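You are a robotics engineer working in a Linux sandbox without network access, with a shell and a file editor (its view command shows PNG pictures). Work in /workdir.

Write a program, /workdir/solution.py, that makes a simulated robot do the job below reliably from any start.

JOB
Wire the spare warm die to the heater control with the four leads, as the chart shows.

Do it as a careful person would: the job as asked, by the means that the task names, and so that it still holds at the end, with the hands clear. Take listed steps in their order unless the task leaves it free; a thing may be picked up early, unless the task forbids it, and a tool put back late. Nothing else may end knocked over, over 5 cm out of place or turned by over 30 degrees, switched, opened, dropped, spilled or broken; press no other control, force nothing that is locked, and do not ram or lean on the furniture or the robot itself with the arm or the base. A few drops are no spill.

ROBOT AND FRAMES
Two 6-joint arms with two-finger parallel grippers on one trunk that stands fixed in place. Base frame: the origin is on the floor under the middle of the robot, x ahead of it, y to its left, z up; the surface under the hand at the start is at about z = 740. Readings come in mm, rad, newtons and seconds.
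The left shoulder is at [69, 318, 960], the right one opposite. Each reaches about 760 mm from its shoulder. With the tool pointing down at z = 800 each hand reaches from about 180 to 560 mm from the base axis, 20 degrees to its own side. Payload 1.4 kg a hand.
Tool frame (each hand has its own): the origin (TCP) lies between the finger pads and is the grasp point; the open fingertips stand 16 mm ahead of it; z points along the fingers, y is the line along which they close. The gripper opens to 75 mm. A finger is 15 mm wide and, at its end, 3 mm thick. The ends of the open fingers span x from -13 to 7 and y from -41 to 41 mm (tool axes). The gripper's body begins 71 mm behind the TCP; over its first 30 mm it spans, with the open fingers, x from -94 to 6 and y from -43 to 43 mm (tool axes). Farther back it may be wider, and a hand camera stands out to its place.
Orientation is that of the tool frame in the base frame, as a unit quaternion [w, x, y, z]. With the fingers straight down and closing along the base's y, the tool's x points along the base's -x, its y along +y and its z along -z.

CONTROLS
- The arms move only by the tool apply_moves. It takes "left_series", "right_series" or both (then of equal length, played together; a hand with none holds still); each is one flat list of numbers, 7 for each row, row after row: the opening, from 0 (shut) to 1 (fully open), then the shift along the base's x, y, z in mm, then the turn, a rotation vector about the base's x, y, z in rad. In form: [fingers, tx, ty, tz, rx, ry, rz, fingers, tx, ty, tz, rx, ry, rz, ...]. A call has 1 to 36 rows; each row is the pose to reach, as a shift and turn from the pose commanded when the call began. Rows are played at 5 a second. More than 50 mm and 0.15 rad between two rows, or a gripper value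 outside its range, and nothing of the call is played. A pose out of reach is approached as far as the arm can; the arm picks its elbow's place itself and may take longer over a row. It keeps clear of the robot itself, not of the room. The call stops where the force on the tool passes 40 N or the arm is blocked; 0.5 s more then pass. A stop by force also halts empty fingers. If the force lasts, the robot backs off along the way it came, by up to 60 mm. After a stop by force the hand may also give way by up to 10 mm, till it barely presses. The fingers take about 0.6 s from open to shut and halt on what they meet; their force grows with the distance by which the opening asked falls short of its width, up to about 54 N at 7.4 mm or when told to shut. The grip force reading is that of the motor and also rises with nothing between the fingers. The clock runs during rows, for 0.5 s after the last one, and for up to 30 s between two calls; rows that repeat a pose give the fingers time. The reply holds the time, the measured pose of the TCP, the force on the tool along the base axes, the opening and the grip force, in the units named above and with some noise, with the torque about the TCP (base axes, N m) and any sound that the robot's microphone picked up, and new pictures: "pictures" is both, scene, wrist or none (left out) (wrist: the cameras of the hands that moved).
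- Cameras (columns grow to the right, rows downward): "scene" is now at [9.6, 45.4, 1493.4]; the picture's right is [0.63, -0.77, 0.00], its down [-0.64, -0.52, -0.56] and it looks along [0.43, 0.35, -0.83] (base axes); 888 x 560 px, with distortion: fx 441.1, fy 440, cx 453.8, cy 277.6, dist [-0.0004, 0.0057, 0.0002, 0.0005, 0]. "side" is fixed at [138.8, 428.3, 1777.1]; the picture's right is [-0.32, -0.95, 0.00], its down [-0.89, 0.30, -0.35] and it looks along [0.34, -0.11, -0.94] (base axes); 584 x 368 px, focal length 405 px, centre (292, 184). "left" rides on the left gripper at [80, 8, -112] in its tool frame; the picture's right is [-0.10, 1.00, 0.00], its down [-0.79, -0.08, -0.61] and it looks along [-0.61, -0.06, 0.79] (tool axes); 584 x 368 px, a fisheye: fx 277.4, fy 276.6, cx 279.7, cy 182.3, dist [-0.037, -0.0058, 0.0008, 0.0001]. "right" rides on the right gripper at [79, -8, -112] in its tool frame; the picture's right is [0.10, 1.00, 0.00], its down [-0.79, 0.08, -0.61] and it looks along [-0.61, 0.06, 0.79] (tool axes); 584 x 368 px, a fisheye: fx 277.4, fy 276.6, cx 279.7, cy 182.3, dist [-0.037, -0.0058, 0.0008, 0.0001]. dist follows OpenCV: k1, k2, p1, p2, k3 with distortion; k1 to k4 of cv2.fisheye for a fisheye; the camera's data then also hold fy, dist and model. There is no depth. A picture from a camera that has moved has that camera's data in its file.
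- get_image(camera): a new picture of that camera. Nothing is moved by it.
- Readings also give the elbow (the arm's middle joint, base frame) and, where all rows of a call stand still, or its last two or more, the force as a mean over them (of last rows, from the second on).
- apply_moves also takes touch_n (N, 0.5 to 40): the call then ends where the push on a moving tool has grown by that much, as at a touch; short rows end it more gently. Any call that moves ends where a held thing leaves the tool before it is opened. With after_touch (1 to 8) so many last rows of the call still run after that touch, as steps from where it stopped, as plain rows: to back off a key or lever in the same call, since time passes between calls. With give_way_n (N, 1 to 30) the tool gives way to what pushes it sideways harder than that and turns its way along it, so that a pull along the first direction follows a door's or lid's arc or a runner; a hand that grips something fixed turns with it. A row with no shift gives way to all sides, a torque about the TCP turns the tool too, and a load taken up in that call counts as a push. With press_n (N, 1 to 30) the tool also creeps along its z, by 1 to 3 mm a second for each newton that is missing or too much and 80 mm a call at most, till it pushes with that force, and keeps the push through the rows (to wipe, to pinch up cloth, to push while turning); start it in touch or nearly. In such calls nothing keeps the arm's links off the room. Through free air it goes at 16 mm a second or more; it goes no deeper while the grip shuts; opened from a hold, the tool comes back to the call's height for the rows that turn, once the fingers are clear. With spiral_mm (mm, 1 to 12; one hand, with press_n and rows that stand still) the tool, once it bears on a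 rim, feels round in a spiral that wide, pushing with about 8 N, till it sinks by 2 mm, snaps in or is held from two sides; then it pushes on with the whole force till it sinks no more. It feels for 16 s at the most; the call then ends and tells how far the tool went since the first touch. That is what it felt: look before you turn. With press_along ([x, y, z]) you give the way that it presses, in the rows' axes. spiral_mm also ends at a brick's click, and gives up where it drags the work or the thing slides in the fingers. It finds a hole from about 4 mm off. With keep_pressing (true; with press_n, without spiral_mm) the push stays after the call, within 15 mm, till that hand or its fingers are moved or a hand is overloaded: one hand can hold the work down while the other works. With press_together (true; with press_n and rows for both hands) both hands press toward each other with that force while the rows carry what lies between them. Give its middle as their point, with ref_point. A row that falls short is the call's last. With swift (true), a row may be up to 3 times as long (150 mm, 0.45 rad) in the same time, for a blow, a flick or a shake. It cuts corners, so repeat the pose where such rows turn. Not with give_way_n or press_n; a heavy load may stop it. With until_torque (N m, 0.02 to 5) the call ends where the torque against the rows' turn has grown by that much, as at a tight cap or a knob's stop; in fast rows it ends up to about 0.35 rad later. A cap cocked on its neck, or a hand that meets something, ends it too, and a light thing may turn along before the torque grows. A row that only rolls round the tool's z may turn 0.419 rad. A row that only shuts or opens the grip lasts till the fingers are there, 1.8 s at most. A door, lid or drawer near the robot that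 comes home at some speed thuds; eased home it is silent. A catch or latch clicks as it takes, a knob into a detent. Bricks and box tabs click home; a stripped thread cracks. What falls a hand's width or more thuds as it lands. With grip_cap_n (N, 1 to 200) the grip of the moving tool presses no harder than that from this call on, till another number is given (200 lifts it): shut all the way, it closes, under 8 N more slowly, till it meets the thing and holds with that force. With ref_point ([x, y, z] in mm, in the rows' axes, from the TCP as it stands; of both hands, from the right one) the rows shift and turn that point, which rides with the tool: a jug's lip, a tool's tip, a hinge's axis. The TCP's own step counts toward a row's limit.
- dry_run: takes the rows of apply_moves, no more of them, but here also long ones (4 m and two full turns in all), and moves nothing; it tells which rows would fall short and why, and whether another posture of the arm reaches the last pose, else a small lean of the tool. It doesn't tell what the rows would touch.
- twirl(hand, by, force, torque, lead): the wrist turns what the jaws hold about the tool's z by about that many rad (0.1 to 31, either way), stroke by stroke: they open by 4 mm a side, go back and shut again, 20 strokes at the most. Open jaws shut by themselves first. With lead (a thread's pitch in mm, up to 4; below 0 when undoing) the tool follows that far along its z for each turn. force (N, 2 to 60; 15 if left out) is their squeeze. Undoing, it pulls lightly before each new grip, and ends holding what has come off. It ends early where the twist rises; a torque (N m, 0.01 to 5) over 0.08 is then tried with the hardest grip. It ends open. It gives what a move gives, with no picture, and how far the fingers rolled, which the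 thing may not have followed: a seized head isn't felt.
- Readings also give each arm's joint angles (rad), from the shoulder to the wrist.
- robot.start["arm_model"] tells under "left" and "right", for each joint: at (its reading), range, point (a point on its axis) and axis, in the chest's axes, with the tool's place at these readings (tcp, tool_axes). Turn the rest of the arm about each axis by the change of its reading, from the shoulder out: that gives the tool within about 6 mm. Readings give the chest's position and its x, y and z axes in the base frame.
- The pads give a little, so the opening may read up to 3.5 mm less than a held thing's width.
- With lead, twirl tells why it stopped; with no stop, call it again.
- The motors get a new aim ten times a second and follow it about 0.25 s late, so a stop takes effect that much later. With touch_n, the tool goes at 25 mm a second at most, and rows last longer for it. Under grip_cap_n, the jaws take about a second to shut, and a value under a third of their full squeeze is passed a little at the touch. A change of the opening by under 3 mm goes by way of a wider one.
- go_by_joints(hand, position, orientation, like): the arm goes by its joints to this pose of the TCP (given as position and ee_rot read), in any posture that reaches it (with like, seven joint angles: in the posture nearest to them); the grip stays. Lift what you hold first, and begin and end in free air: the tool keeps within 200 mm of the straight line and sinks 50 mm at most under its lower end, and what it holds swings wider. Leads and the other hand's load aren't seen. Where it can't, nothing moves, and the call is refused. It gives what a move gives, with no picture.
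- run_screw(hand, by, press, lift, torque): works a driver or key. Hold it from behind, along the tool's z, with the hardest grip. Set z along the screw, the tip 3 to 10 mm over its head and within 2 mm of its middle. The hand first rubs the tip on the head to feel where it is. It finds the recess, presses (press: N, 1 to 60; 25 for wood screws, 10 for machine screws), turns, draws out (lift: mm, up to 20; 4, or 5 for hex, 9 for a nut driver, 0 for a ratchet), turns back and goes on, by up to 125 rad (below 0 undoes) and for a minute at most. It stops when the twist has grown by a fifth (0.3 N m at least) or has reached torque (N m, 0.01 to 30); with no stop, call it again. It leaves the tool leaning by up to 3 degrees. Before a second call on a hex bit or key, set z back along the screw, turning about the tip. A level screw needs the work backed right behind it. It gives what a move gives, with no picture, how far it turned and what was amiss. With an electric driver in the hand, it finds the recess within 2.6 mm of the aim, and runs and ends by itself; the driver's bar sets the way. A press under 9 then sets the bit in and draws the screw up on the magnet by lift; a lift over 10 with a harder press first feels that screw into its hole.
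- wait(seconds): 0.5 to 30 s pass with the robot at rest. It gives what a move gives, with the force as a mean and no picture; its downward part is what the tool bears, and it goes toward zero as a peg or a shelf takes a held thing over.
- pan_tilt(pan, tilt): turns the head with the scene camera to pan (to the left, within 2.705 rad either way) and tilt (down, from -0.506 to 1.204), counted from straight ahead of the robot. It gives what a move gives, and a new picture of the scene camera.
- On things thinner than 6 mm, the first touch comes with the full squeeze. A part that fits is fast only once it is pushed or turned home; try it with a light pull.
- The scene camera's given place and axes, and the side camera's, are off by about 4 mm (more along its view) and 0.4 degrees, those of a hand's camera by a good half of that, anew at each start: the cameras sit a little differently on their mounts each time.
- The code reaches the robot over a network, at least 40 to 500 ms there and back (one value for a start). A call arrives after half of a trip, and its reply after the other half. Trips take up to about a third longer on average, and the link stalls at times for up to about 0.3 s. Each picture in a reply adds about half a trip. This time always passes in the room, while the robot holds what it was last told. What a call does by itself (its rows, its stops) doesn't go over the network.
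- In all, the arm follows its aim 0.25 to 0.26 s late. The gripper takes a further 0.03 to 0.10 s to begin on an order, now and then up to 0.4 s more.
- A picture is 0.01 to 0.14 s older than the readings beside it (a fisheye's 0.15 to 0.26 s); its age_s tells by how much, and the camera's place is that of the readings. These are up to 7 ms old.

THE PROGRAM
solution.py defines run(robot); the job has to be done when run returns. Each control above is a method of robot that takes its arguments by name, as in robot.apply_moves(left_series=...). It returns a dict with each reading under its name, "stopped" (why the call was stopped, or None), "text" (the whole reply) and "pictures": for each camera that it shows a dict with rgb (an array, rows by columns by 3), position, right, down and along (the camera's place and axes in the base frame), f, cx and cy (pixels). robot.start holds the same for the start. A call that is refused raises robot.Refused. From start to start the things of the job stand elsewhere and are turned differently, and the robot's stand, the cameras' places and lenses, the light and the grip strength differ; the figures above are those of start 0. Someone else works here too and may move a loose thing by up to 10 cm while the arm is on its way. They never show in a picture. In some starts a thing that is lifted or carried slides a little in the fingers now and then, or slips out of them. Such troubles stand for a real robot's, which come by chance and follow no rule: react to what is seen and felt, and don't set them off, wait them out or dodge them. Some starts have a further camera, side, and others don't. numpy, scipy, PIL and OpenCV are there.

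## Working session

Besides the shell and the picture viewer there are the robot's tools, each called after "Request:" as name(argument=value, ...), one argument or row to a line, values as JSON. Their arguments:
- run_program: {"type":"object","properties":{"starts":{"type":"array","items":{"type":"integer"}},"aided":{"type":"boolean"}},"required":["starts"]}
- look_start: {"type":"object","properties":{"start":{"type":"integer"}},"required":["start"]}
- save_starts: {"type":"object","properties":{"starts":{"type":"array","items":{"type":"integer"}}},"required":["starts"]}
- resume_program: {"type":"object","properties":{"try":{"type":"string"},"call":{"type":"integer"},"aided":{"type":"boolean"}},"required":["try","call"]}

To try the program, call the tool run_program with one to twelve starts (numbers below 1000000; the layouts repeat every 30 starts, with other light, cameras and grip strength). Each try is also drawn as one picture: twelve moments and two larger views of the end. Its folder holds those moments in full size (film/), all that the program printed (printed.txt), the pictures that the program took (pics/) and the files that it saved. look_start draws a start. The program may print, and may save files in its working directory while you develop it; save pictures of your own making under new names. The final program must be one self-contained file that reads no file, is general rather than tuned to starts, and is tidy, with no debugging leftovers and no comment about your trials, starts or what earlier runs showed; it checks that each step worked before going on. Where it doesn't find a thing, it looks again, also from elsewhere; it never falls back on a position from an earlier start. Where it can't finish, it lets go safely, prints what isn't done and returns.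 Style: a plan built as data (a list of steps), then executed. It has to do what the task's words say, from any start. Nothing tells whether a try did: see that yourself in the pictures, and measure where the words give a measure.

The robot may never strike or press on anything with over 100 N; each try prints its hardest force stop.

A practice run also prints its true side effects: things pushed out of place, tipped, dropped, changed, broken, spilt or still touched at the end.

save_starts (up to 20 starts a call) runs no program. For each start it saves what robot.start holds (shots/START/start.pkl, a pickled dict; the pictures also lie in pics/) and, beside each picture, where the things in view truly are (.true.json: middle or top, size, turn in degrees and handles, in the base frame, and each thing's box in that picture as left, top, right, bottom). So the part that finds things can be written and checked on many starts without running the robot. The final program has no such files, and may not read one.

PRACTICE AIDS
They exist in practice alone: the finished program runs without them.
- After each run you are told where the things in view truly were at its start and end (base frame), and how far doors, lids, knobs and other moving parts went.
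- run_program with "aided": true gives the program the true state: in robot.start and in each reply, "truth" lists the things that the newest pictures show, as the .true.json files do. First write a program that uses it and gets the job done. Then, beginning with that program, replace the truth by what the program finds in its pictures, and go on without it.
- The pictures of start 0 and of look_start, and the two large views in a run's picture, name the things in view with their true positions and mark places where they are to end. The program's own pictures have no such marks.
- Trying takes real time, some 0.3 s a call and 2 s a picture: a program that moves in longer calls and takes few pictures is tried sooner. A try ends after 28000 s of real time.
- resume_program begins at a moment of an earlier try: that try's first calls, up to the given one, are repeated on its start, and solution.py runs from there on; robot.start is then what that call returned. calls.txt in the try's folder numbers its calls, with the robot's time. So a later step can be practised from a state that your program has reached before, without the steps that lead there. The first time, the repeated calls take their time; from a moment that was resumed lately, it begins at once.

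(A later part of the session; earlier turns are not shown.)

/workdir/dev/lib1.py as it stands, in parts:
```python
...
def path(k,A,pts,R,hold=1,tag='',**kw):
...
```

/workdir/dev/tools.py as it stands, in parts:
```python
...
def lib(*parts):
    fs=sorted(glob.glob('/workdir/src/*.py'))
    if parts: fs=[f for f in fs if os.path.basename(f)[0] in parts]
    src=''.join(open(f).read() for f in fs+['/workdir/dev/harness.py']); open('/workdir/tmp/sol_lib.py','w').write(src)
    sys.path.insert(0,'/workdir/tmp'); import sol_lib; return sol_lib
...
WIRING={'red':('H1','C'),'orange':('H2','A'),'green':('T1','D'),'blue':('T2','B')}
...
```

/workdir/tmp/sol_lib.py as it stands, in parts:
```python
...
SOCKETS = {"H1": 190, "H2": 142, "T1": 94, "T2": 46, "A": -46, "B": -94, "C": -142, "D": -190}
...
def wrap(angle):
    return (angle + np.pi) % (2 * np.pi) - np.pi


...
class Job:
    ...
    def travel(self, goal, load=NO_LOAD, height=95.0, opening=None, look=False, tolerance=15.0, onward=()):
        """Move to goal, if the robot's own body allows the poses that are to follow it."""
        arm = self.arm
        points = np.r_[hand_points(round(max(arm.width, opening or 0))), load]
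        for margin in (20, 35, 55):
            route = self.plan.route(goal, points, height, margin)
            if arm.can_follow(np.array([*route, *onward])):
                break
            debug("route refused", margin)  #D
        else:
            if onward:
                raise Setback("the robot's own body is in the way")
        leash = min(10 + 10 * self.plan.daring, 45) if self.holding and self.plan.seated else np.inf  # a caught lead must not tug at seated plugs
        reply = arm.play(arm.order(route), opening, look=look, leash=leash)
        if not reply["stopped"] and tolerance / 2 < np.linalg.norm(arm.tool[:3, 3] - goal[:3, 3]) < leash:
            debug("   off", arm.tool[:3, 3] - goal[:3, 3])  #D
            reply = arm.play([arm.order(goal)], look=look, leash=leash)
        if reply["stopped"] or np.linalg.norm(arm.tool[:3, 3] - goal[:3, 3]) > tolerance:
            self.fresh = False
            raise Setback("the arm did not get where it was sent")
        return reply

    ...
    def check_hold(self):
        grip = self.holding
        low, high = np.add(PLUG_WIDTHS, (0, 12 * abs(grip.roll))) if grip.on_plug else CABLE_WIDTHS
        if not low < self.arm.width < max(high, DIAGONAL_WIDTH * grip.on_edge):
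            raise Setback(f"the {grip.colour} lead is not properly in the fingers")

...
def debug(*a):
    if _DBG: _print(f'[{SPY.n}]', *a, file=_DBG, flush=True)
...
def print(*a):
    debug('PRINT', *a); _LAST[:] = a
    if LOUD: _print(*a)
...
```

Request:
run_program(
  starts=[195,196,204,226,225,234,188,189,190,191,192,194],
  aided=true,
)

```text
start 195: the program ran to its end; ended at 1365 s after 792 calls; force stops 0; side effects: none; picture: runs/043_start195/film.png
truly, at the start (base frame, mm): red lead middle [341.0, 284.0, 746.0]; red plug middle [236.0, 496.0, 747.0], turned 148.0 degrees; red plug middle [477.0, 81.0, 747.0], turned 125.0 degrees; orange lead middle [398.0, 112.0, 743.0]; orange plug middle [197.0, 242.0, 747.0], turned 169.0 degrees; orange plug middle [599.0, -17.0, 747.0], turned -63.0 degrees; green lead middle [346.0, 286.0, 743.0]; green plug middle [158.0, 450.0, 747.0], turned 129.0 degrees; green plug middle [534.0, 121.0, 747.0], turned -38.0 degrees; blue lead middle [380.0, 170.0, 744.0]; blue plug middle [220.0, 363.0, 747.0], turned 98.0 degrees; blue plug middle [533.0, -28.0, 747.0], turned -51.0 degrees; wiring chart middle [687.0, 336.0, 903.0], turned -54.0 degrees
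truly, at the end (base frame, mm): red lead middle [358.0, 251.0, 775.0]; red plug middle [286.0, 385.0, 784.0], turned -50.0 degrees; red plug middle [521.0, 150.0, 784.0], turned -150.0 degrees; orange lead middle [331.0, 267.0, 780.0]; orange plug middle [320.0, 351.0, 785.0], turned -48.0 degrees; orange plug middle [453.0, 218.0, 784.0], turned -164.0 degrees; green lead middle [377.0, 170.0, 762.0]; green plug middle [360.0, 323.0, 785.0], turned 142.0 degrees; green plug middle [562.0, 124.0, 785.0], turned -179.0 degrees; blue lead middle [357.0, 137.0, 762.0]; blue plug middle [395.0, 290.0, 785.0], turned 161.0 degrees; blue plug middle [494.0, 192.0, 785.0], turned 137.0 degrees
All four leads are plugged in as the chart shows. calls 792 cpu 64

start 196: the program ran to its end; ended at 2559 s after 1385 calls; force stops 0; side effects: none; picture: runs/043_start196/film.png
truly, at the start (base frame, mm): red lead middle [460.0, 100.0, 743.0]; red plug middle [308.0, 285.0, 747.0], turned 167.0 degrees; red plug middle [614.0, -83.0, 747.0], turned -97.0 degrees; orange lead middle [298.0, 181.0, 743.0]; orange plug middle [179.0, 389.0, 747.0], turned 147.0 degrees; orange plug middle [418.0, -27.0, 747.0], turned -99.0 degrees; green lead middle [320.0, 340.0, 743.0]; green plug middle [207.0, 562.0, 747.0], turned -106.0 degrees; green plug middle [477.0, 141.0, 747.0], turned 155.0 degrees; blue lead middle [454.0, 200.0, 743.0]; blue plug middle [279.0, 382.0, 747.0], turned -49.0 degrees; blue plug middle [610.0, 8.0, 747.0], turned 144.0 degrees; wiring chart middle [629.0, 394.0, 903.0], turned -44.0 degrees
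truly, at the end (base frame, mm): red lead middle [337.0, 235.0, 771.0]; red plug middle [256.0, 299.0, 753.0], turned 141.0 degrees; red plug middle [521.0, 151.0, 785.0], turned 81.0 degrees; orange lead middle [355.0, 184.0, 764.0]; orange plug middle [320.0, 351.0, 784.0], turned -145.0 degrees; orange plug middle [453.0, 218.0, 785.0], turned 13.0 degrees; green lead middle [392.0, 181.0, 766.0]; green plug middle [361.0, 324.0, 785.0], turned 164.0 degrees; green plug middle [562.0, 124.0, 785.0], turned -2.0 degrees; blue lead middle [354.0, 173.0, 763.0]; blue plug middle [395.0, 291.0, 785.0], turned -61.0 degrees; blue plug middle [494.0, 192.0, 785.0], turned 3.0 degrees
Not done: red in H1 calls 1385 cpu 148

start 204: the program ran to its end; ended at 952 s after 570 calls; force stops 0; side effects: none; picture: runs/043_start204/film.png
truly, at the start (base frame, mm): red lead middle [452.0, 140.0, 743.0]; red plug middle [254.0, 274.0, 747.0], turned -17.0 degrees; red plug middle [652.0, 7.0, 747.0], turned -80.0 degrees; orange lead middle [335.0, 50.0, 743.0]; orange plug middle [197.0, 246.0, 747.0], turned 152.0 degrees; orange plug middle [475.0, -145.0, 747.0], turned -93.0 degrees; green lead middle [359.0, 314.0, 743.0]; green plug middle [196.0, 504.0, 747.0], turned 132.0 degrees; green plug middle [535.0, 137.0, 747.0], turned -46.0 degrees; blue lead middle [347.0, 146.0, 743.0]; blue plug middle [197.0, 344.0, 747.0], turned -108.0 degrees; blue plug middle [517.0, -40.0, 747.0], turned -112.0 degrees; wiring chart middle [516.0, 469.0, 903.0], turned -46.0 degrees
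truly, at the end (base frame, mm): red lead middle [338.0, 201.0, 766.0]; red plug middle [286.0, 385.0, 785.0], turned -42.0 degrees; red plug middle [521.0, 150.0, 785.0], turned -103.0 degrees; orange lead middle [307.0, 275.0, 784.0]; orange plug middle [320.0, 351.0, 784.0], turned 107.0 degrees; orange plug middle [453.0, 218.0, 785.0], turned -84.0 degrees; green lead middle [379.0, 144.0, 761.0]; green plug middle [361.0, 324.0, 785.0], turned 156.0 degrees; green plug middle [562.0, 124.0, 785.0], turned -83.0 degrees; blue lead middle [351.0, 147.0, 763.0]; blue plug middle [395.0, 291.0, 785.0], turned -70.0 degrees; blue plug middle [494.0, 192.0, 785.0], turned -176.0 degrees
All four leads are plugged in as the chart shows. calls 570 cpu 41

start 226: the program ran to its end; ended at 959 s after 541 calls; force stops 0; side effects: none; picture: runs/043_start226/film.png
truly, at the start (base frame, mm): red lead middle [460.0, 100.0, 743.0]; red plug middle [308.0, 285.0, 747.0], turned 167.0 degrees; red plug middle [614.0, -83.0, 747.0], turned -97.0 degrees; orange lead middle [298.0, 181.0, 743.0]; orange plug middle [179.0, 389.0, 747.0], turned 147.0 degrees; orange plug middle [418.0, -27.0, 747.0], turned -99.0 degrees; green lead middle [320.0, 340.0, 743.0]; green plug middle [207.0, 562.0, 747.0], turned -106.0 degrees; green plug middle [477.0, 141.0, 747.0], turned 155.0 degrees; blue lead middle [454.0, 200.0, 743.0]; blue plug middle [279.0, 382.0, 747.0], turned -49.0 degrees; blue plug middle [610.0, 8.0, 747.0], turned 144.0 degrees; wiring chart middle [629.0, 394.0, 903.0], turned -44.0 degrees
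truly, at the end (base frame, mm): red lead middle [339.0, 206.0, 759.0]; red plug middle [286.0, 385.0, 785.0], turned -46.0 degrees; red plug middle [521.0, 150.0, 785.0], turned -116.0 degrees; orange lead middle [301.0, 197.0, 787.0]; orange plug middle [320.0, 351.0, 786.0], turned 56.0 degrees; orange plug middle [453.0, 218.0, 785.0], turned -168.0 degrees; green lead middle [388.0, 205.0, 763.0]; green plug middle [361.0, 324.0, 785.0], turned 89.0 degrees; green plug middle [562.0, 124.0, 785.0], turned 69.0 degrees; blue lead middle [346.0, 150.0, 776.0]; blue plug middle [395.0, 290.0, 785.0], turned -42.0 degrees; blue plug middle [494.0, 191.0, 785.0], turned -44.0 degrees
All four leads are plugged in as the chart shows. calls 541 cpu 50

start 225: the program ran to its end; ended at 1865 s after 929 calls; force stops 0; side effects: none; picture: runs/043_start225/film.png
truly, at the start (base frame, mm): red lead middle [341.0, 284.0, 746.0]; red plug middle [236.0, 496.0, 747.0], turned 148.0 degrees; red plug middle [477.0, 81.0, 747.0], turned 125.0 degrees; orange lead middle [398.0, 112.0, 743.0]; orange plug middle [197.0, 242.0, 747.0], turned 169.0 degrees; orange plug middle [599.0, -17.0, 747.0], turned -63.0 degrees; green lead middle [346.0, 286.0, 743.0]; green plug middle [158.0, 450.0, 747.0], turned 129.0 degrees; green plug middle [534.0, 121.0, 747.0], turned -38.0 degrees; blue lead middle [380.0, 170.0, 744.0]; blue plug middle [220.0, 363.0, 747.0], turned 98.0 degrees; blue plug middle [533.0, -28.0, 747.0], turned -51.0 degrees; wiring chart middle [687.0, 336.0, 903.0], turned -54.0 degrees; fuse carton middle [325.0, 792.0, 757.0], turned -39.0 degrees
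truly, at the end (base frame, mm): red lead middle [336.0, 205.0, 767.0]; red plug middle [286.0, 385.0, 785.0], turned 133.0 degrees; red plug middle [521.0, 150.0, 785.0], turned 44.0 degrees; orange lead middle [312.0, 309.0, 789.0]; orange plug middle [320.0, 351.0, 784.0], turned -44.0 degrees; orange plug middle [452.0, 219.0, 785.0], turned 144.0 degrees; green lead middle [384.0, 196.0, 769.0]; green plug middle [361.0, 324.0, 785.0], turned 165.0 degrees; green plug middle [562.0, 124.0, 785.0], turned 156.0 degrees; blue lead middle [370.0, 202.0, 795.0]; blue plug middle [395.0, 291.0, 785.0], turned -40.0 degrees; blue plug middle [494.0, 192.0, 785.0], turned -171.0 degrees
All four leads are plugged in as the chart shows. calls 929 cpu 75

start 234: the program ran to its end; ended at 1309 s after 746 calls; force stops 1, the hardest at 40 N; side effects: none; picture: runs/043_start234/film.png
truly, at the start (base frame, mm): red lead middle [452.0, 140.0, 743.0]; red plug middle [254.0, 274.0, 747.0], turned -17.0 degrees; red plug middle [652.0, 7.0, 747.0], turned -80.0 degrees; orange lead middle [335.0, 50.0, 743.0]; orange plug middle [197.0, 246.0, 747.0], turned 152.0 degrees; orange plug middle [475.0, -145.0, 747.0], turned -93.0 degrees; green lead middle [359.0, 314.0, 743.0]; green plug middle [196.0, 504.0, 747.0], turned 132.0 degrees; green plug middle [535.0, 137.0, 747.0], turned -46.0 degrees; blue lead middle [347.0, 146.0, 743.0]; blue plug middle [197.0, 344.0, 747.0], turned -108.0 degrees; blue plug middle [517.0, -40.0, 747.0], turned -112.0 degrees; wiring chart middle [516.0, 469.0, 903.0], turned -46.0 degrees; fuse carton middle [325.0, 792.0, 757.0], turned -39.0 degrees
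truly, at the end (base frame, mm): red lead middle [346.0, 238.0, 774.0]; red plug middle [286.0, 385.0, 784.0], turned -51.0 degrees; red plug middle [521.0, 151.0, 785.0], turned -51.0 degrees; orange lead middle [335.0, 219.0, 775.0]; orange plug middle [320.0, 351.0, 785.0], turned -41.0 degrees; orange plug middle [453.0, 218.0, 785.0], turned -86.0 degrees; green lead middle [377.0, 149.0, 762.0]; green plug middle [361.0, 324.0, 785.0], turned -97.0 degrees; green plug middle [562.0, 124.0, 785.0], turned 178.0 degrees; blue lead middle [345.0, 153.0, 759.0]; blue plug middle [395.0, 291.0, 785.0], turned 137.0 degrees; blue plug middle [494.0, 192.0, 785.0], turned -56.0 degrees
All four leads are plugged in as the chart shows. calls 746 cpu 66

start 188: the program ran to its end; ended at 899 s after 464 calls; force stops 0; side effects: none; picture: runs/043_start188/film.png
truly, at the start (base frame, mm): red lead middle [532.0, 181.0, 743.0]; red plug middle [518.0, 423.0, 747.0], turned -74.0 degrees; red plug middle [596.0, -50.0, 747.0], turned 108.0 degrees; orange lead middle [336.0, 242.0, 743.0]; orange plug middle [360.0, 481.0, 747.0], turned 111.0 degrees; orange plug middle [314.0, 4.0, 747.0], turned -135.0 degrees; green lead middle [478.0, 397.0, 743.0]; green plug middle [458.0, 646.0, 747.0], turned 83.0 degrees; green plug middle [498.0, 147.0, 747.0], turned -80.0 degrees; blue lead middle [452.0, 277.0, 743.0]; blue plug middle [401.0, 522.0, 747.0], turned 79.0 degrees; blue plug middle [502.0, 32.0, 747.0], turned -59.0 degrees
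truly, at the end (base frame, mm): red lead middle [473.0, 331.0, 761.0]; red plug middle [525.0, 520.0, 785.0], turned -74.0 degrees; red plug middle [524.0, 189.0, 785.0], turned 89.0 degrees; orange lead middle [406.0, 371.0, 760.0]; orange plug middle [525.0, 472.0, 785.0], turned 132.0 degrees; orange plug middle [524.0, 285.0, 784.0], turned 120.0 degrees; green lead middle [419.0, 286.0, 762.0]; green plug middle [535.0, 424.0, 785.0], turned 176.0 degrees; green plug middle [535.0, 140.0, 785.0], turned -153.0 degrees; blue lead middle [402.0, 321.0, 761.0]; blue plug middle [535.0, 376.0, 785.0], turned -152.0 degrees; blue plug middle [535.0, 236.0, 785.0], turned -162.0 degrees
All four leads are plugged in as the chart shows. calls 464 cpu 52

start 189: the program ran to its end; ended at 738 s after 389 calls; force stops 0; side effects: none; picture: runs/043_start189/film.png
truly, at the start (base frame, mm): red lead middle [463.0, 396.0, 745.0]; red plug middle [446.0, 633.0, 747.0], turned -177.0 degrees; red plug middle [511.0, 163.0, 748.0], turned -160.0 degrees; orange lead middle [322.0, 390.0, 743.0]; orange plug middle [353.0, 628.0, 747.0], turned 110.0 degrees; orange plug middle [293.0, 152.0, 747.0], turned -136.0 degrees; green lead middle [486.0, 325.0, 744.0]; green plug middle [523.0, 567.0, 747.0], turned 29.0 degrees; green plug middle [475.0, 80.0, 747.0], turned -11.0 degrees; blue lead middle [365.0, 273.0, 743.0]; blue plug middle [376.0, 523.0, 747.0], turned 65.0 degrees; blue plug middle [352.0, 24.0, 747.0], turned -74.0 degrees
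truly, at the end (base frame, mm): red lead middle [434.0, 356.0, 759.0]; red plug middle [524.0, 520.0, 784.0], turned 146.0 degrees; red plug middle [524.0, 188.0, 784.0], turned 177.0 degrees; orange lead middle [405.0, 377.0, 761.0]; orange plug middle [524.0, 472.0, 784.0], turned 173.0 degrees; orange plug middle [525.0, 284.0, 784.0], turned 175.0 degrees; green lead middle [441.0, 287.0, 763.0]; green plug middle [535.0, 424.0, 785.0], turned 98.0 degrees; green plug middle [535.0, 140.0, 785.0], turned 98.0 degrees; blue lead middle [400.0, 307.0, 761.0]; blue plug middle [535.0, 376.0, 785.0], turned 149.0 degrees; blue plug middle [535.0, 236.0, 785.0], turned 140.0 degrees
All four leads are plugged in as the chart shows. calls 389 cpu 33

start 190: the program ran to its end; ended at 1121 s after 568 calls; force stops 0; side effects: none; picture: runs/043_start190/film.png
truly, at the start (base frame, mm): red lead middle [501.0, 411.0, 744.0]; red plug middle [537.0, 647.0, 747.0], turned 116.0 degrees; red plug middle [468.0, 174.0, 747.0], turned 72.0 degrees; orange lead middle [306.0, 295.0, 743.0]; orange plug middle [313.0, 535.0, 747.0], turned 115.0 degrees; orange plug middle [299.0, 56.0, 747.0], turned -131.0 degrees; green lead middle [478.0, 271.0, 750.0]; green plug middle [528.0, 515.0, 747.0], turned -9.0 degrees; green plug middle [441.0, 24.0, 747.0], turned -6.0 degrees; blue lead middle [406.0, 478.0, 743.0]; blue plug middle [430.0, 727.0, 747.0], turned 62.0 degrees; blue plug middle [381.0, 230.0, 747.0], turned -77.0 degrees
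truly, at the end (base frame, mm): red lead middle [459.0, 353.0, 767.0]; red plug middle [525.0, 520.0, 784.0], turned -142.0 degrees; red plug middle [525.0, 188.0, 785.0], turned 90.0 degrees; orange lead middle [405.0, 378.0, 763.0]; orange plug middle [525.0, 472.0, 785.0], turned -168.0 degrees; orange plug middle [525.0, 284.0, 785.0], turned 139.0 degrees; green lead middle [437.0, 257.0, 763.0]; green plug middle [535.0, 424.0, 785.0], turned -90.0 degrees; green plug middle [535.0, 140.0, 785.0], turned 90.0 degrees; blue lead middle [400.0, 307.0, 762.0]; blue plug middle [535.0, 376.0, 785.0], turned 177.0 degrees; blue plug middle [535.0, 236.0, 785.0], turned -107.0 degrees
All four leads are plugged in as the chart shows. calls 568 cpu 46

start 191: the program ran to its end; ended at 859 s after 403 calls; force stops 0; side effects: none; picture: runs/043_start191/film.png
truly, at the start (base frame, mm): red lead middle [446.0, 414.0, 744.0]; red plug middle [449.0, 653.0, 747.0], turned -44.0 degrees; red plug middle [453.0, 174.0, 747.0], turned -91.0 degrees; orange lead middle [460.0, 185.0, 743.0]; orange plug middle [464.0, 425.0, 747.0], turned 116.0 degrees; orange plug middle [459.0, -55.0, 747.0], turned -129.0 degrees; green lead middle [521.0, 305.0, 743.0]; green plug middle [519.0, 555.0, 747.0], turned 78.0 degrees; green plug middle [521.0, 55.0, 747.0], turned -85.0 degrees; blue lead middle [435.0, 448.0, 743.0]; blue plug middle [489.0, 692.0, 747.0], turned 55.0 degrees; blue plug middle [379.0, 205.0, 747.0], turned -84.0 degrees
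truly, at the end (base frame, mm): red lead middle [435.0, 353.0, 758.0]; red plug middle [524.0, 520.0, 784.0], turned 169.0 degrees; red plug middle [525.0, 188.0, 785.0], turned -152.0 degrees; orange lead middle [412.0, 350.0, 761.0]; orange plug middle [524.0, 472.0, 784.0], turned 90.0 degrees; orange plug middle [524.0, 284.0, 785.0], turned 169.0 degrees; green lead middle [420.0, 284.0, 762.0]; green plug middle [535.0, 424.0, 785.0], turned -125.0 degrees; green plug middle [535.0, 140.0, 785.0], turned 148.0 degrees; blue lead middle [407.0, 335.0, 768.0]; blue plug middle [535.0, 376.0, 785.0], turned -118.0 degrees; blue plug middle [535.0, 236.0, 785.0], turned -163.0 degrees
All four leads are plugged in as the chart shows. calls 403 cpu 43

start 192: the program ran to its end; ended at 718 s after 424 calls; force stops 0; side effects: none; picture: runs/043_start192/film.png
truly, at the start (base frame, mm): red lead middle [460.0, 202.0, 744.0]; red plug middle [525.0, 433.0, 747.0], turned 64.0 degrees; red plug middle [394.0, -28.0, 747.0], turned -135.0 degrees; orange lead middle [311.0, 245.0, 743.0]; orange plug middle [340.0, 483.0, 747.0], turned 110.0 degrees; orange plug middle [283.0, 7.0, 747.0], turned -136.0 degrees; green lead middle [483.0, 365.0, 743.0]; green plug middle [466.0, 615.0, 747.0], turned 83.0 degrees; green plug middle [499.0, 116.0, 747.0], turned -82.0 degrees; blue lead middle [422.0, 434.0, 743.0]; blue plug middle [431.0, 684.0, 747.0], turned 66.0 degrees; blue plug middle [410.0, 185.0, 747.0], turned -74.0 degrees
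truly, at the end (base frame, mm): red lead middle [430.0, 354.0, 766.0]; red plug middle [524.0, 520.0, 785.0], turned 11.0 degrees; red plug middle [525.0, 188.0, 785.0], turned -180.0 degrees; orange lead middle [405.0, 378.0, 764.0]; orange plug middle [524.0, 472.0, 784.0], turned 133.0 degrees; orange plug middle [525.0, 284.0, 785.0], turned 145.0 degrees; green lead middle [419.0, 284.0, 761.0]; green plug middle [535.0, 424.0, 785.0], turned -176.0 degrees; green plug middle [535.0, 140.0, 785.0], turned -131.0 degrees; blue lead middle [399.0, 311.0, 762.0]; blue plug middle [535.0, 376.0, 785.0], turned 141.0 degrees; blue plug middle [535.0, 236.0, 785.0], turned 113.0 degrees
All four leads are plugged in as the chart shows. calls 424 cpu 38

start 194: the program ran to its end; ended at 679 s after 369 calls; force stops 0; side effects: none; picture: runs/043_start194/film.png
truly, at the start (base frame, mm): red lead middle [491.0, 264.0, 743.0]; red plug middle [458.0, 501.0, 747.0], turned 158.0 degrees; red plug middle [526.0, 26.0, 747.0], turned -130.0 degrees; orange lead middle [311.0, 310.0, 743.0]; orange plug middle [298.0, 549.0, 747.0], turned 120.0 degrees; orange plug middle [326.0, 71.0, 747.0], turned -126.0 degrees; green lead middle [499.0, 427.0, 744.0]; green plug middle [532.0, 673.0, 747.0], turned 90.0 degrees; green plug middle [464.0, 180.0, 747.0], turned -117.0 degrees; blue lead middle [384.0, 394.0, 743.0]; blue plug middle [365.0, 644.0, 747.0], turned 72.0 degrees; blue plug middle [402.0, 145.0, 747.0], turned -67.0 degrees
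truly, at the end (base frame, mm): red lead middle [434.0, 348.0, 763.0]; red plug middle [525.0, 520.0, 785.0], turned 116.0 degrees; red plug middle [525.0, 188.0, 785.0], turned -176.0 degrees; orange lead middle [403.0, 380.0, 772.0]; orange plug middle [525.0, 472.0, 785.0], turned -177.0 degrees; orange plug middle [525.0, 284.0, 784.0], turned -179.0 degrees; green lead middle [422.0, 300.0, 768.0]; green plug middle [535.0, 424.0, 785.0], turned 152.0 degrees; green plug middle [535.0, 140.0, 785.0], turned -90.0 degrees; blue lead middle [398.0, 308.0, 769.0]; blue plug middle [535.0, 376.0, 785.0], turned 164.0 degrees; blue plug middle [535.0, 236.0, 785.0], turned -90.0 degrees
All four leads are plugged in as the chart shows. calls 369 cpu 34
```

```bash
cd /workdir; rm -rf tmp/src_v8; cp -r src tmp/src_v8; python3 dev/sum.py 043 | sed 's/[0-9]*:risk[0-9]* //g; s/Could not plug in the //g; s/ lead: it is put off/ off/g; s/ lead is not properly in the fingers/ miss/g; s/the arm did not get where it was sent/notget/g; s/All four leads.*//' | cut -c1-2500; grep -c "UNPLUG\|PINCH" runs/043_*/debug.txt | tr '\n' ' '
```

```text
043_start188 35:C r 43:<<the red miss>> 51:C r 70:M r 109:C r 118:SLIP 118:<<notget>> 125:C r 134:SLIP 134:<<notget>> 141:P r>C * 171:P r>H1 * 205:P g>T1 * 249:C g 268:P g>D * 307:P b>T2 * 350:P b>B * 390:P o>H2 * 425:P o>A * 464:<<

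043_start189 35:M g 54:P g>D * 101:P g>T1 * 140:P r>H1 * 178:P r>C * 218:P b>T2 * 262:P b>B * 311:P o>A * 353:P o>H2 * 389:<<

043_start190 36:P r>H1 * 64:M r 104:P r>C * 152:P g>D 170:<<the green plug does not sit well in the fingers>> 181:P g>D * 223:C g 238:HEARD  pop 240:P g>T1 * 321:P r>C 334:<<the red plug does not sit well in the fingers>> 347:C r 367:P r>C * 408:P b>B * 447:P b>T2 * 489:P o>H2 * 528:P o>A * 568:<<

043_start191 36:M g 55:C g 62:<<the green miss>> 68:C g 84:P g>T1 * 117:P g>D * 169:P o>A * 206:P o>H2 * 241:P r>H1 * 277:P r>C * 314:P b>T2 * 357:P b>B * 403:<<

043_start192 35:P g>T1 * 71:P g>D 132:<<the green plug sticks in D>> * 165:P r>C * 204:C r 223:P r>H1 * 256:P b>T2 * 310:P b>B * 349:P o>H2 * 384:P o>A * 424:<<

043_start194 35:P g>T1 * 69:M g 91:P g>D * 142:P r>C * 178:P r>H1 * 211:P b>T2 * 251:P b>B * 294:P o>H2 * 331:P o>A * 369:<<

043_start195 32:M g 49:P g>D * 86:C g 109:C g 131:C g 153:C g 179:P g>T1 * 238:C r 260:P r>C * 299:C r 320:P r>H1 roll20 332:<<notget>> 342:C r 368:M r 392:M r 415:P r>H1 roll20 * 471:P b>B * 522:M b 543:P b>T2 * 593:P o>A * 635:C o 660:C o 683:M o 705:P o>H2 roll10 * 792:<<

043_start196 33:P g>T1 * 70:M g 90:P g>D * 132:M b 153:M b 173:M b 194:P b>T2 * 235:P b>B * 292:C r 297:<<there is no room for the hand at the red lead>> 297:C r 315:P r>C * 352:C r 378:P r>H1 roll20 * 458:OOR 458:<<the robot's own body is in the way>> 479:HEARD  pop 491:P o>A * 532:C o 550:P o>H2 * 591:<<the red miss>> 633:P r>C 650:HEARD  pop * 666:C r 715:<<the red miss>> 723:<<red off>> 754:C r 774:C r 820:C r 824:<<the red lead is not where it was>> 829:M r 857:C r 862:<<the red lead is not where it was>> 867:M r 875:<<the red miss>> 884:C r 909:<<red off>> 941:C r 946:<<the red lead is not where it was>> 951:M r 974:C r 978:<<the red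 lead is not where it was>> 983:M r 1029:C r 1054:M r 1082:P r>H1 1087:<<the red lead is not where it was>> 1092:<<red off>> 1124:M r 1148:M r 1173:M r 1224:P r>H1 1232:<<the red miss>> 1240:C r 1265:P r>H1 1269:<<there is no room for the hand at the red lead>> 1269:P r>H1 1271:<<there is no room for the hand at the red lead>> 1271:<<red off>> 1271:C r 1273:<<the red lead is not where it was>> 1278:P r>H1 1282:<<there is no room for the hand at the red lead>> 1282:P r>H1 1284:<<there is no room for the hand at the red lead>> 1284:C r 1286:<<the red lead is not where it was>> 1291:C r 1296:<<the red lead is not where it was>> 1301:P r>H1 roll20 1332:<<the red plug does not sit well in the fingers>> 1378:C r 1382:<<

043_start204 32:M g 50:C g 67:P g>T1 * 99:P g>D * 137:C r 158:P r>C * 199:M r 222:P r>H1 roll20 * 255:P b>B * 301:P b>T2 * 344:P o>A * 385:C o 442:M o 469:C o 525:P o>H2 roll5 * 570:<<

043_start225 33:M g 50:P g>D * 87:<<green off>> 87:P r>H1 roll20 rr rr rr 107:OOR 107:<<notget>> 123:P r>C 138:<<the red plug does not sit well in the fingers>> 151:P r>C * 191:P r>H1 roll20 * 226:C g 246:C g 271:M g 298:C g 324:P g>T1 * 384:P b>B * 431:C b 483:M b 530:P b>T2 538:<<the blue plug does not sit well in the fingers>> 547:P b>T2 555:<<the blue plug does not sit well in the fingers>> 564:P b>T2 569:<<the blue lead is not where it was>> 574:<<blue off>> 574:P o>A * 612:C o 634:M o 658:C o 709:P o>H2 roll10 741:<<the orange plug does not sit well in the fingers>> 787:P o>H2 roll10 * 821:P b>T2 829:<<the blue plug does not sit well in the fingers>> 838:P b>T2 846:<<the blue plug does not sit well in the fingers>> 855:C b 880:P b>T2 * 929:<<

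043_start226 32:P g>T1 * 73:M g 93:P g>D * 134:M b 155:M b 176:M b 198:P b>T2 * 238:P b>B * 291:C r 314:M r 334:P r>C * 372:P r>H1 roll20 * 406:P o>A * 448:C o 473:C o 478:<<the orange lead is not where it was>> 483:C o 503:P o>H2 * 541:<<

043_start234 33:M g 51:C g 85:P g>T1 * 118:M g 138:P g>D * 176:P r>C * 213:M r 220:<<the red miss>> 227:M r 234:STOP  stopped in row 1 (left hand): the force on the tool passed  234:<<the red miss>> 241:C r 310:M r 359:<<red off>> 359:C b 379:P b>B * 417:C b 440:M b 462:P b>T2 * 498:P r>H1 roll20 * 541:P o>A * 582:C o rr rr rr 585:<<the robot's own body is in the way>> 585:C o rr rr rr 588:<<the robot's own body is in the way>> 588:<<orange off>> 588:C o 644:M o 689:HEARD  thud 695:P o>H2 roll5 * 746:<<

runs/043_start188/debug.txt:0 runs/043_start189/debug.txt:0 runs/043_start190/debug.txt:0 runs/043_start191/debug.txt:0 runs/043_start192/debug.txt:0 runs/043_start194/debug.txt:0 runs/043_start195/debug.txt:0 runs/043_start196/debug.txt:2 runs/043_start204/debug.txt:0 runs/043_start225/debug.txt:0 runs/043_start226/debug.txt:0 runs/043_start234/debug.txt:0 
```

```bash
cd /workdir; python3 dev/maps.py 043_start196 0 760 4 
```

```text
(no output)
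```

View /workdir/tmp/a.png

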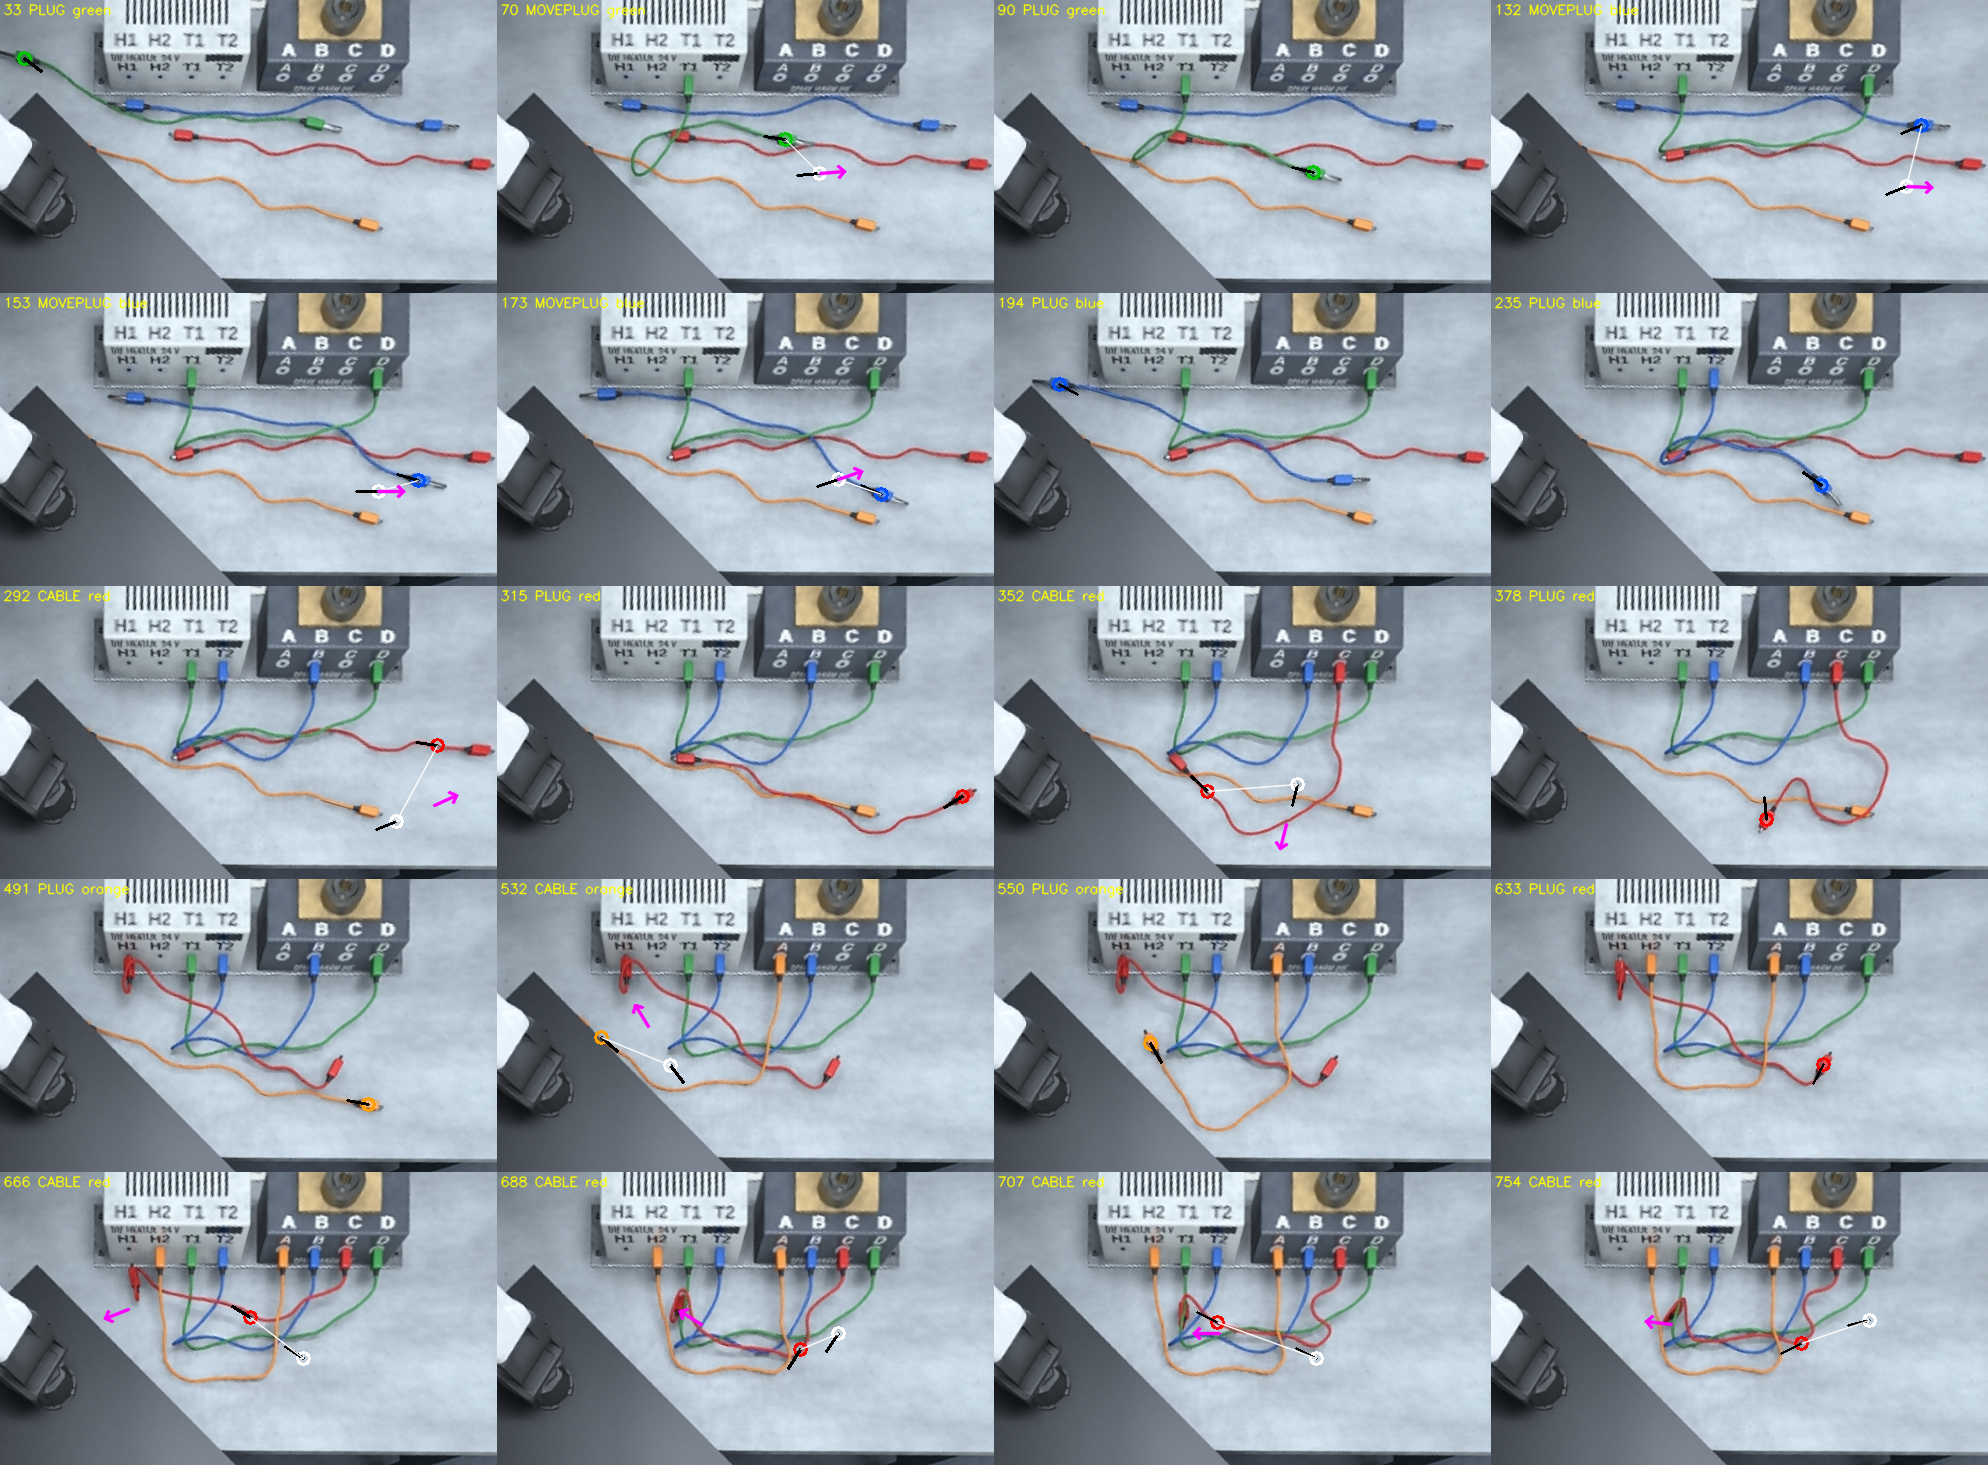

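```bash
cd /workdir; cat > tmp/g4.py <<'EOF'
import sys,re,glob; sys.path.insert(0,'/workdir/dev')
from tools import *
S=lib(); D=S.DEG
for f in sorted(glob.glob('runs/03[68]_*/debug.txt')+glob.glob('runs/04[13]_*/debug.txt')):
    run=f.split('/')[1]; st=int(run.split('start')[1])%30
    rig=(431.3,261.8,45) if st in(15,16,24) else (502.5,190.2,45) if st in (3,19,25,28,29) else (540,330,0)
    loc=lambda p:((p[0]-rig[0])+1j*(p[1]-rig[1]))*np.exp(-1j*rig[2]*D)
    sh=loc((60,300)); L=open(f).read().split('\n'); seated={}; out=[]; last=None
    for l in L:
        m=re.match(r'\[(\d+)\]\s+PLUG (\w+) \[(.*?)\] -> (\w+)',l)
        if m:
            c=m[2]; x,y,yaw=map(float,m[3].split()); z=x+1j*y; yaw*=D; s=m[4]; other=[k for k in WIRING[c] if k!=s][0]
            az=np.angle(z-sh); h=az+S.wrap(yaw-az)
            if other in seated:
                o=-40+1j*S.SOCKETS[other]; lam=np.angle(z-o); b=S.wrap(yaw-lam)-h-S.wrap(np.angle(-14+1j*S.SOCKETS[s]-o)-lam)
                last=s
                if abs(b)>np.pi: out.append(f'{m[1]}:{c}>{s} WRONG yaw {yaw/D:.0f}')
                elif abs(yaw)>60*D and yaw*(S.SOCKETS[s]-S.SOCKETS[other])>0 and yaw>0: out.append(f'{m[1]}:{c}>{s} ok{yaw/D:.0f}')
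            else:
                last=s
                if abs(h)>140*D: out.append(f'{m[1]}:{c}>{s} first {h/D:.0f}')
        if 'heard: snap' in l and last: seated[last]=1
    if rig[2] or out: print(run,st,*out,sep='  ')
EOF
python3 tmp/g4.py
```

```text
036_start110  20  222:red>H1 ok66
036_start112  22  263:red>H1 ok72  436:blue>T2 ok81
036_start113  23  121:red>H1 ok96
036_start114  24  109:green>T1 WRONG yaw -24  498:blue>T2 WRONG yaw 21  654:red>H1 WRONG yaw 153  861:blue>T2 WRONG yaw -93
036_start116  26  86:red>H1 ok99  330:blue>T2 ok63
036_start118  28  390:blue>T2 ok69
038_start121  1  70:green>T1 ok78
038_start123  3
038_start135  15  187:red>H1 WRONG yaw -53  542:orange>H2 WRONG yaw 10
038_start136  16  200:blue>B first -166
038_start139  19  205:blue>T2 ok81  819:orange>H2 WRONG yaw -159  849:orange>H2 WRONG yaw -63
038_start144  24  378:blue>T2 ok61  571:orange>H2 WRONG yaw 139
038_start145  25  164:red>H1 ok78  286:orange>H2 ok63  320:blue>B first -144
038_start148  28
038_start149  29  396:blue>T2 ok75
041_start153  3
041_start155  5  493:orange>H2 ok65
041_start156  6  109:green>T1 ok115
041_start157  7  262:orange>H2 ok95  448:blue>T2 ok74
041_start163  13  267:red>H1 ok87  347:blue>T2 ok90
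041_start165  15  585:orange>H2 WRONG yaw -149
041_start166  16  442:red>H1 WRONG yaw 168  509:blue>T2 WRONG yaw -87
041_start169  19  227:blue>T2 ok72
041_start174  24  358:blue>T2 ok66
041_start175  25  324:orange>H2 ok63
041_start178  28
041_start179  29  318:blue>T2 ok75
043_start188  8  171:red>H1 ok99
043_start189  9  101:green>T1 ok66  353:orange>H2 ok81
043_start190  10  240:green>T1 ok111  447:blue>T2 ok81
043_start191  11  206:orange>H2 ok87
043_start194  14  178:red>H1 ok72
043_start195  15  179:green>T1 WRONG yaw 129  415:red>H1 WRONG yaw 162  705:orange>H2 WRONG yaw 150
043_start196  16  378:red>H1 WRONG yaw 150  1082:red>H1 WRONG yaw 171  1224:red>H1 WRONG yaw 159  1265:red>H1 WRONG yaw -165  1269:red>H1 WRONG yaw 142  1278:red>H1 WRONG yaw -165  1282:red>H1 WRONG yaw 145  1301:red>H1 WRONG yaw 180
043_start204  24  301:blue>T2 ok69  525:orange>H2 WRONG yaw -165
043_start225  15  191:red>H1 WRONG yaw -74  324:green>T1 WRONG yaw -149  530:blue>T2 WRONG yaw -170  547:blue>T2 WRONG yaw -149  564:blue>T2 WRONG yaw -146  709:orange>H2 WRONG yaw 166  821:blue>T2 WRONG yaw -110  838:blue>T2 WRONG yaw -167  880:blue>T2 WRONG yaw -74
043_start226  16  372:red>H1 ok65  503:orange>H2 WRONG yaw -19
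043_start234  24  498:red>H1 WRONG yaw -173  695:orange>H2 WRONG yaw 130
```

```bash
cd /workdir; python3 dev/maps.py 043_start225 380 930 5 
```

```text
(no output)
```

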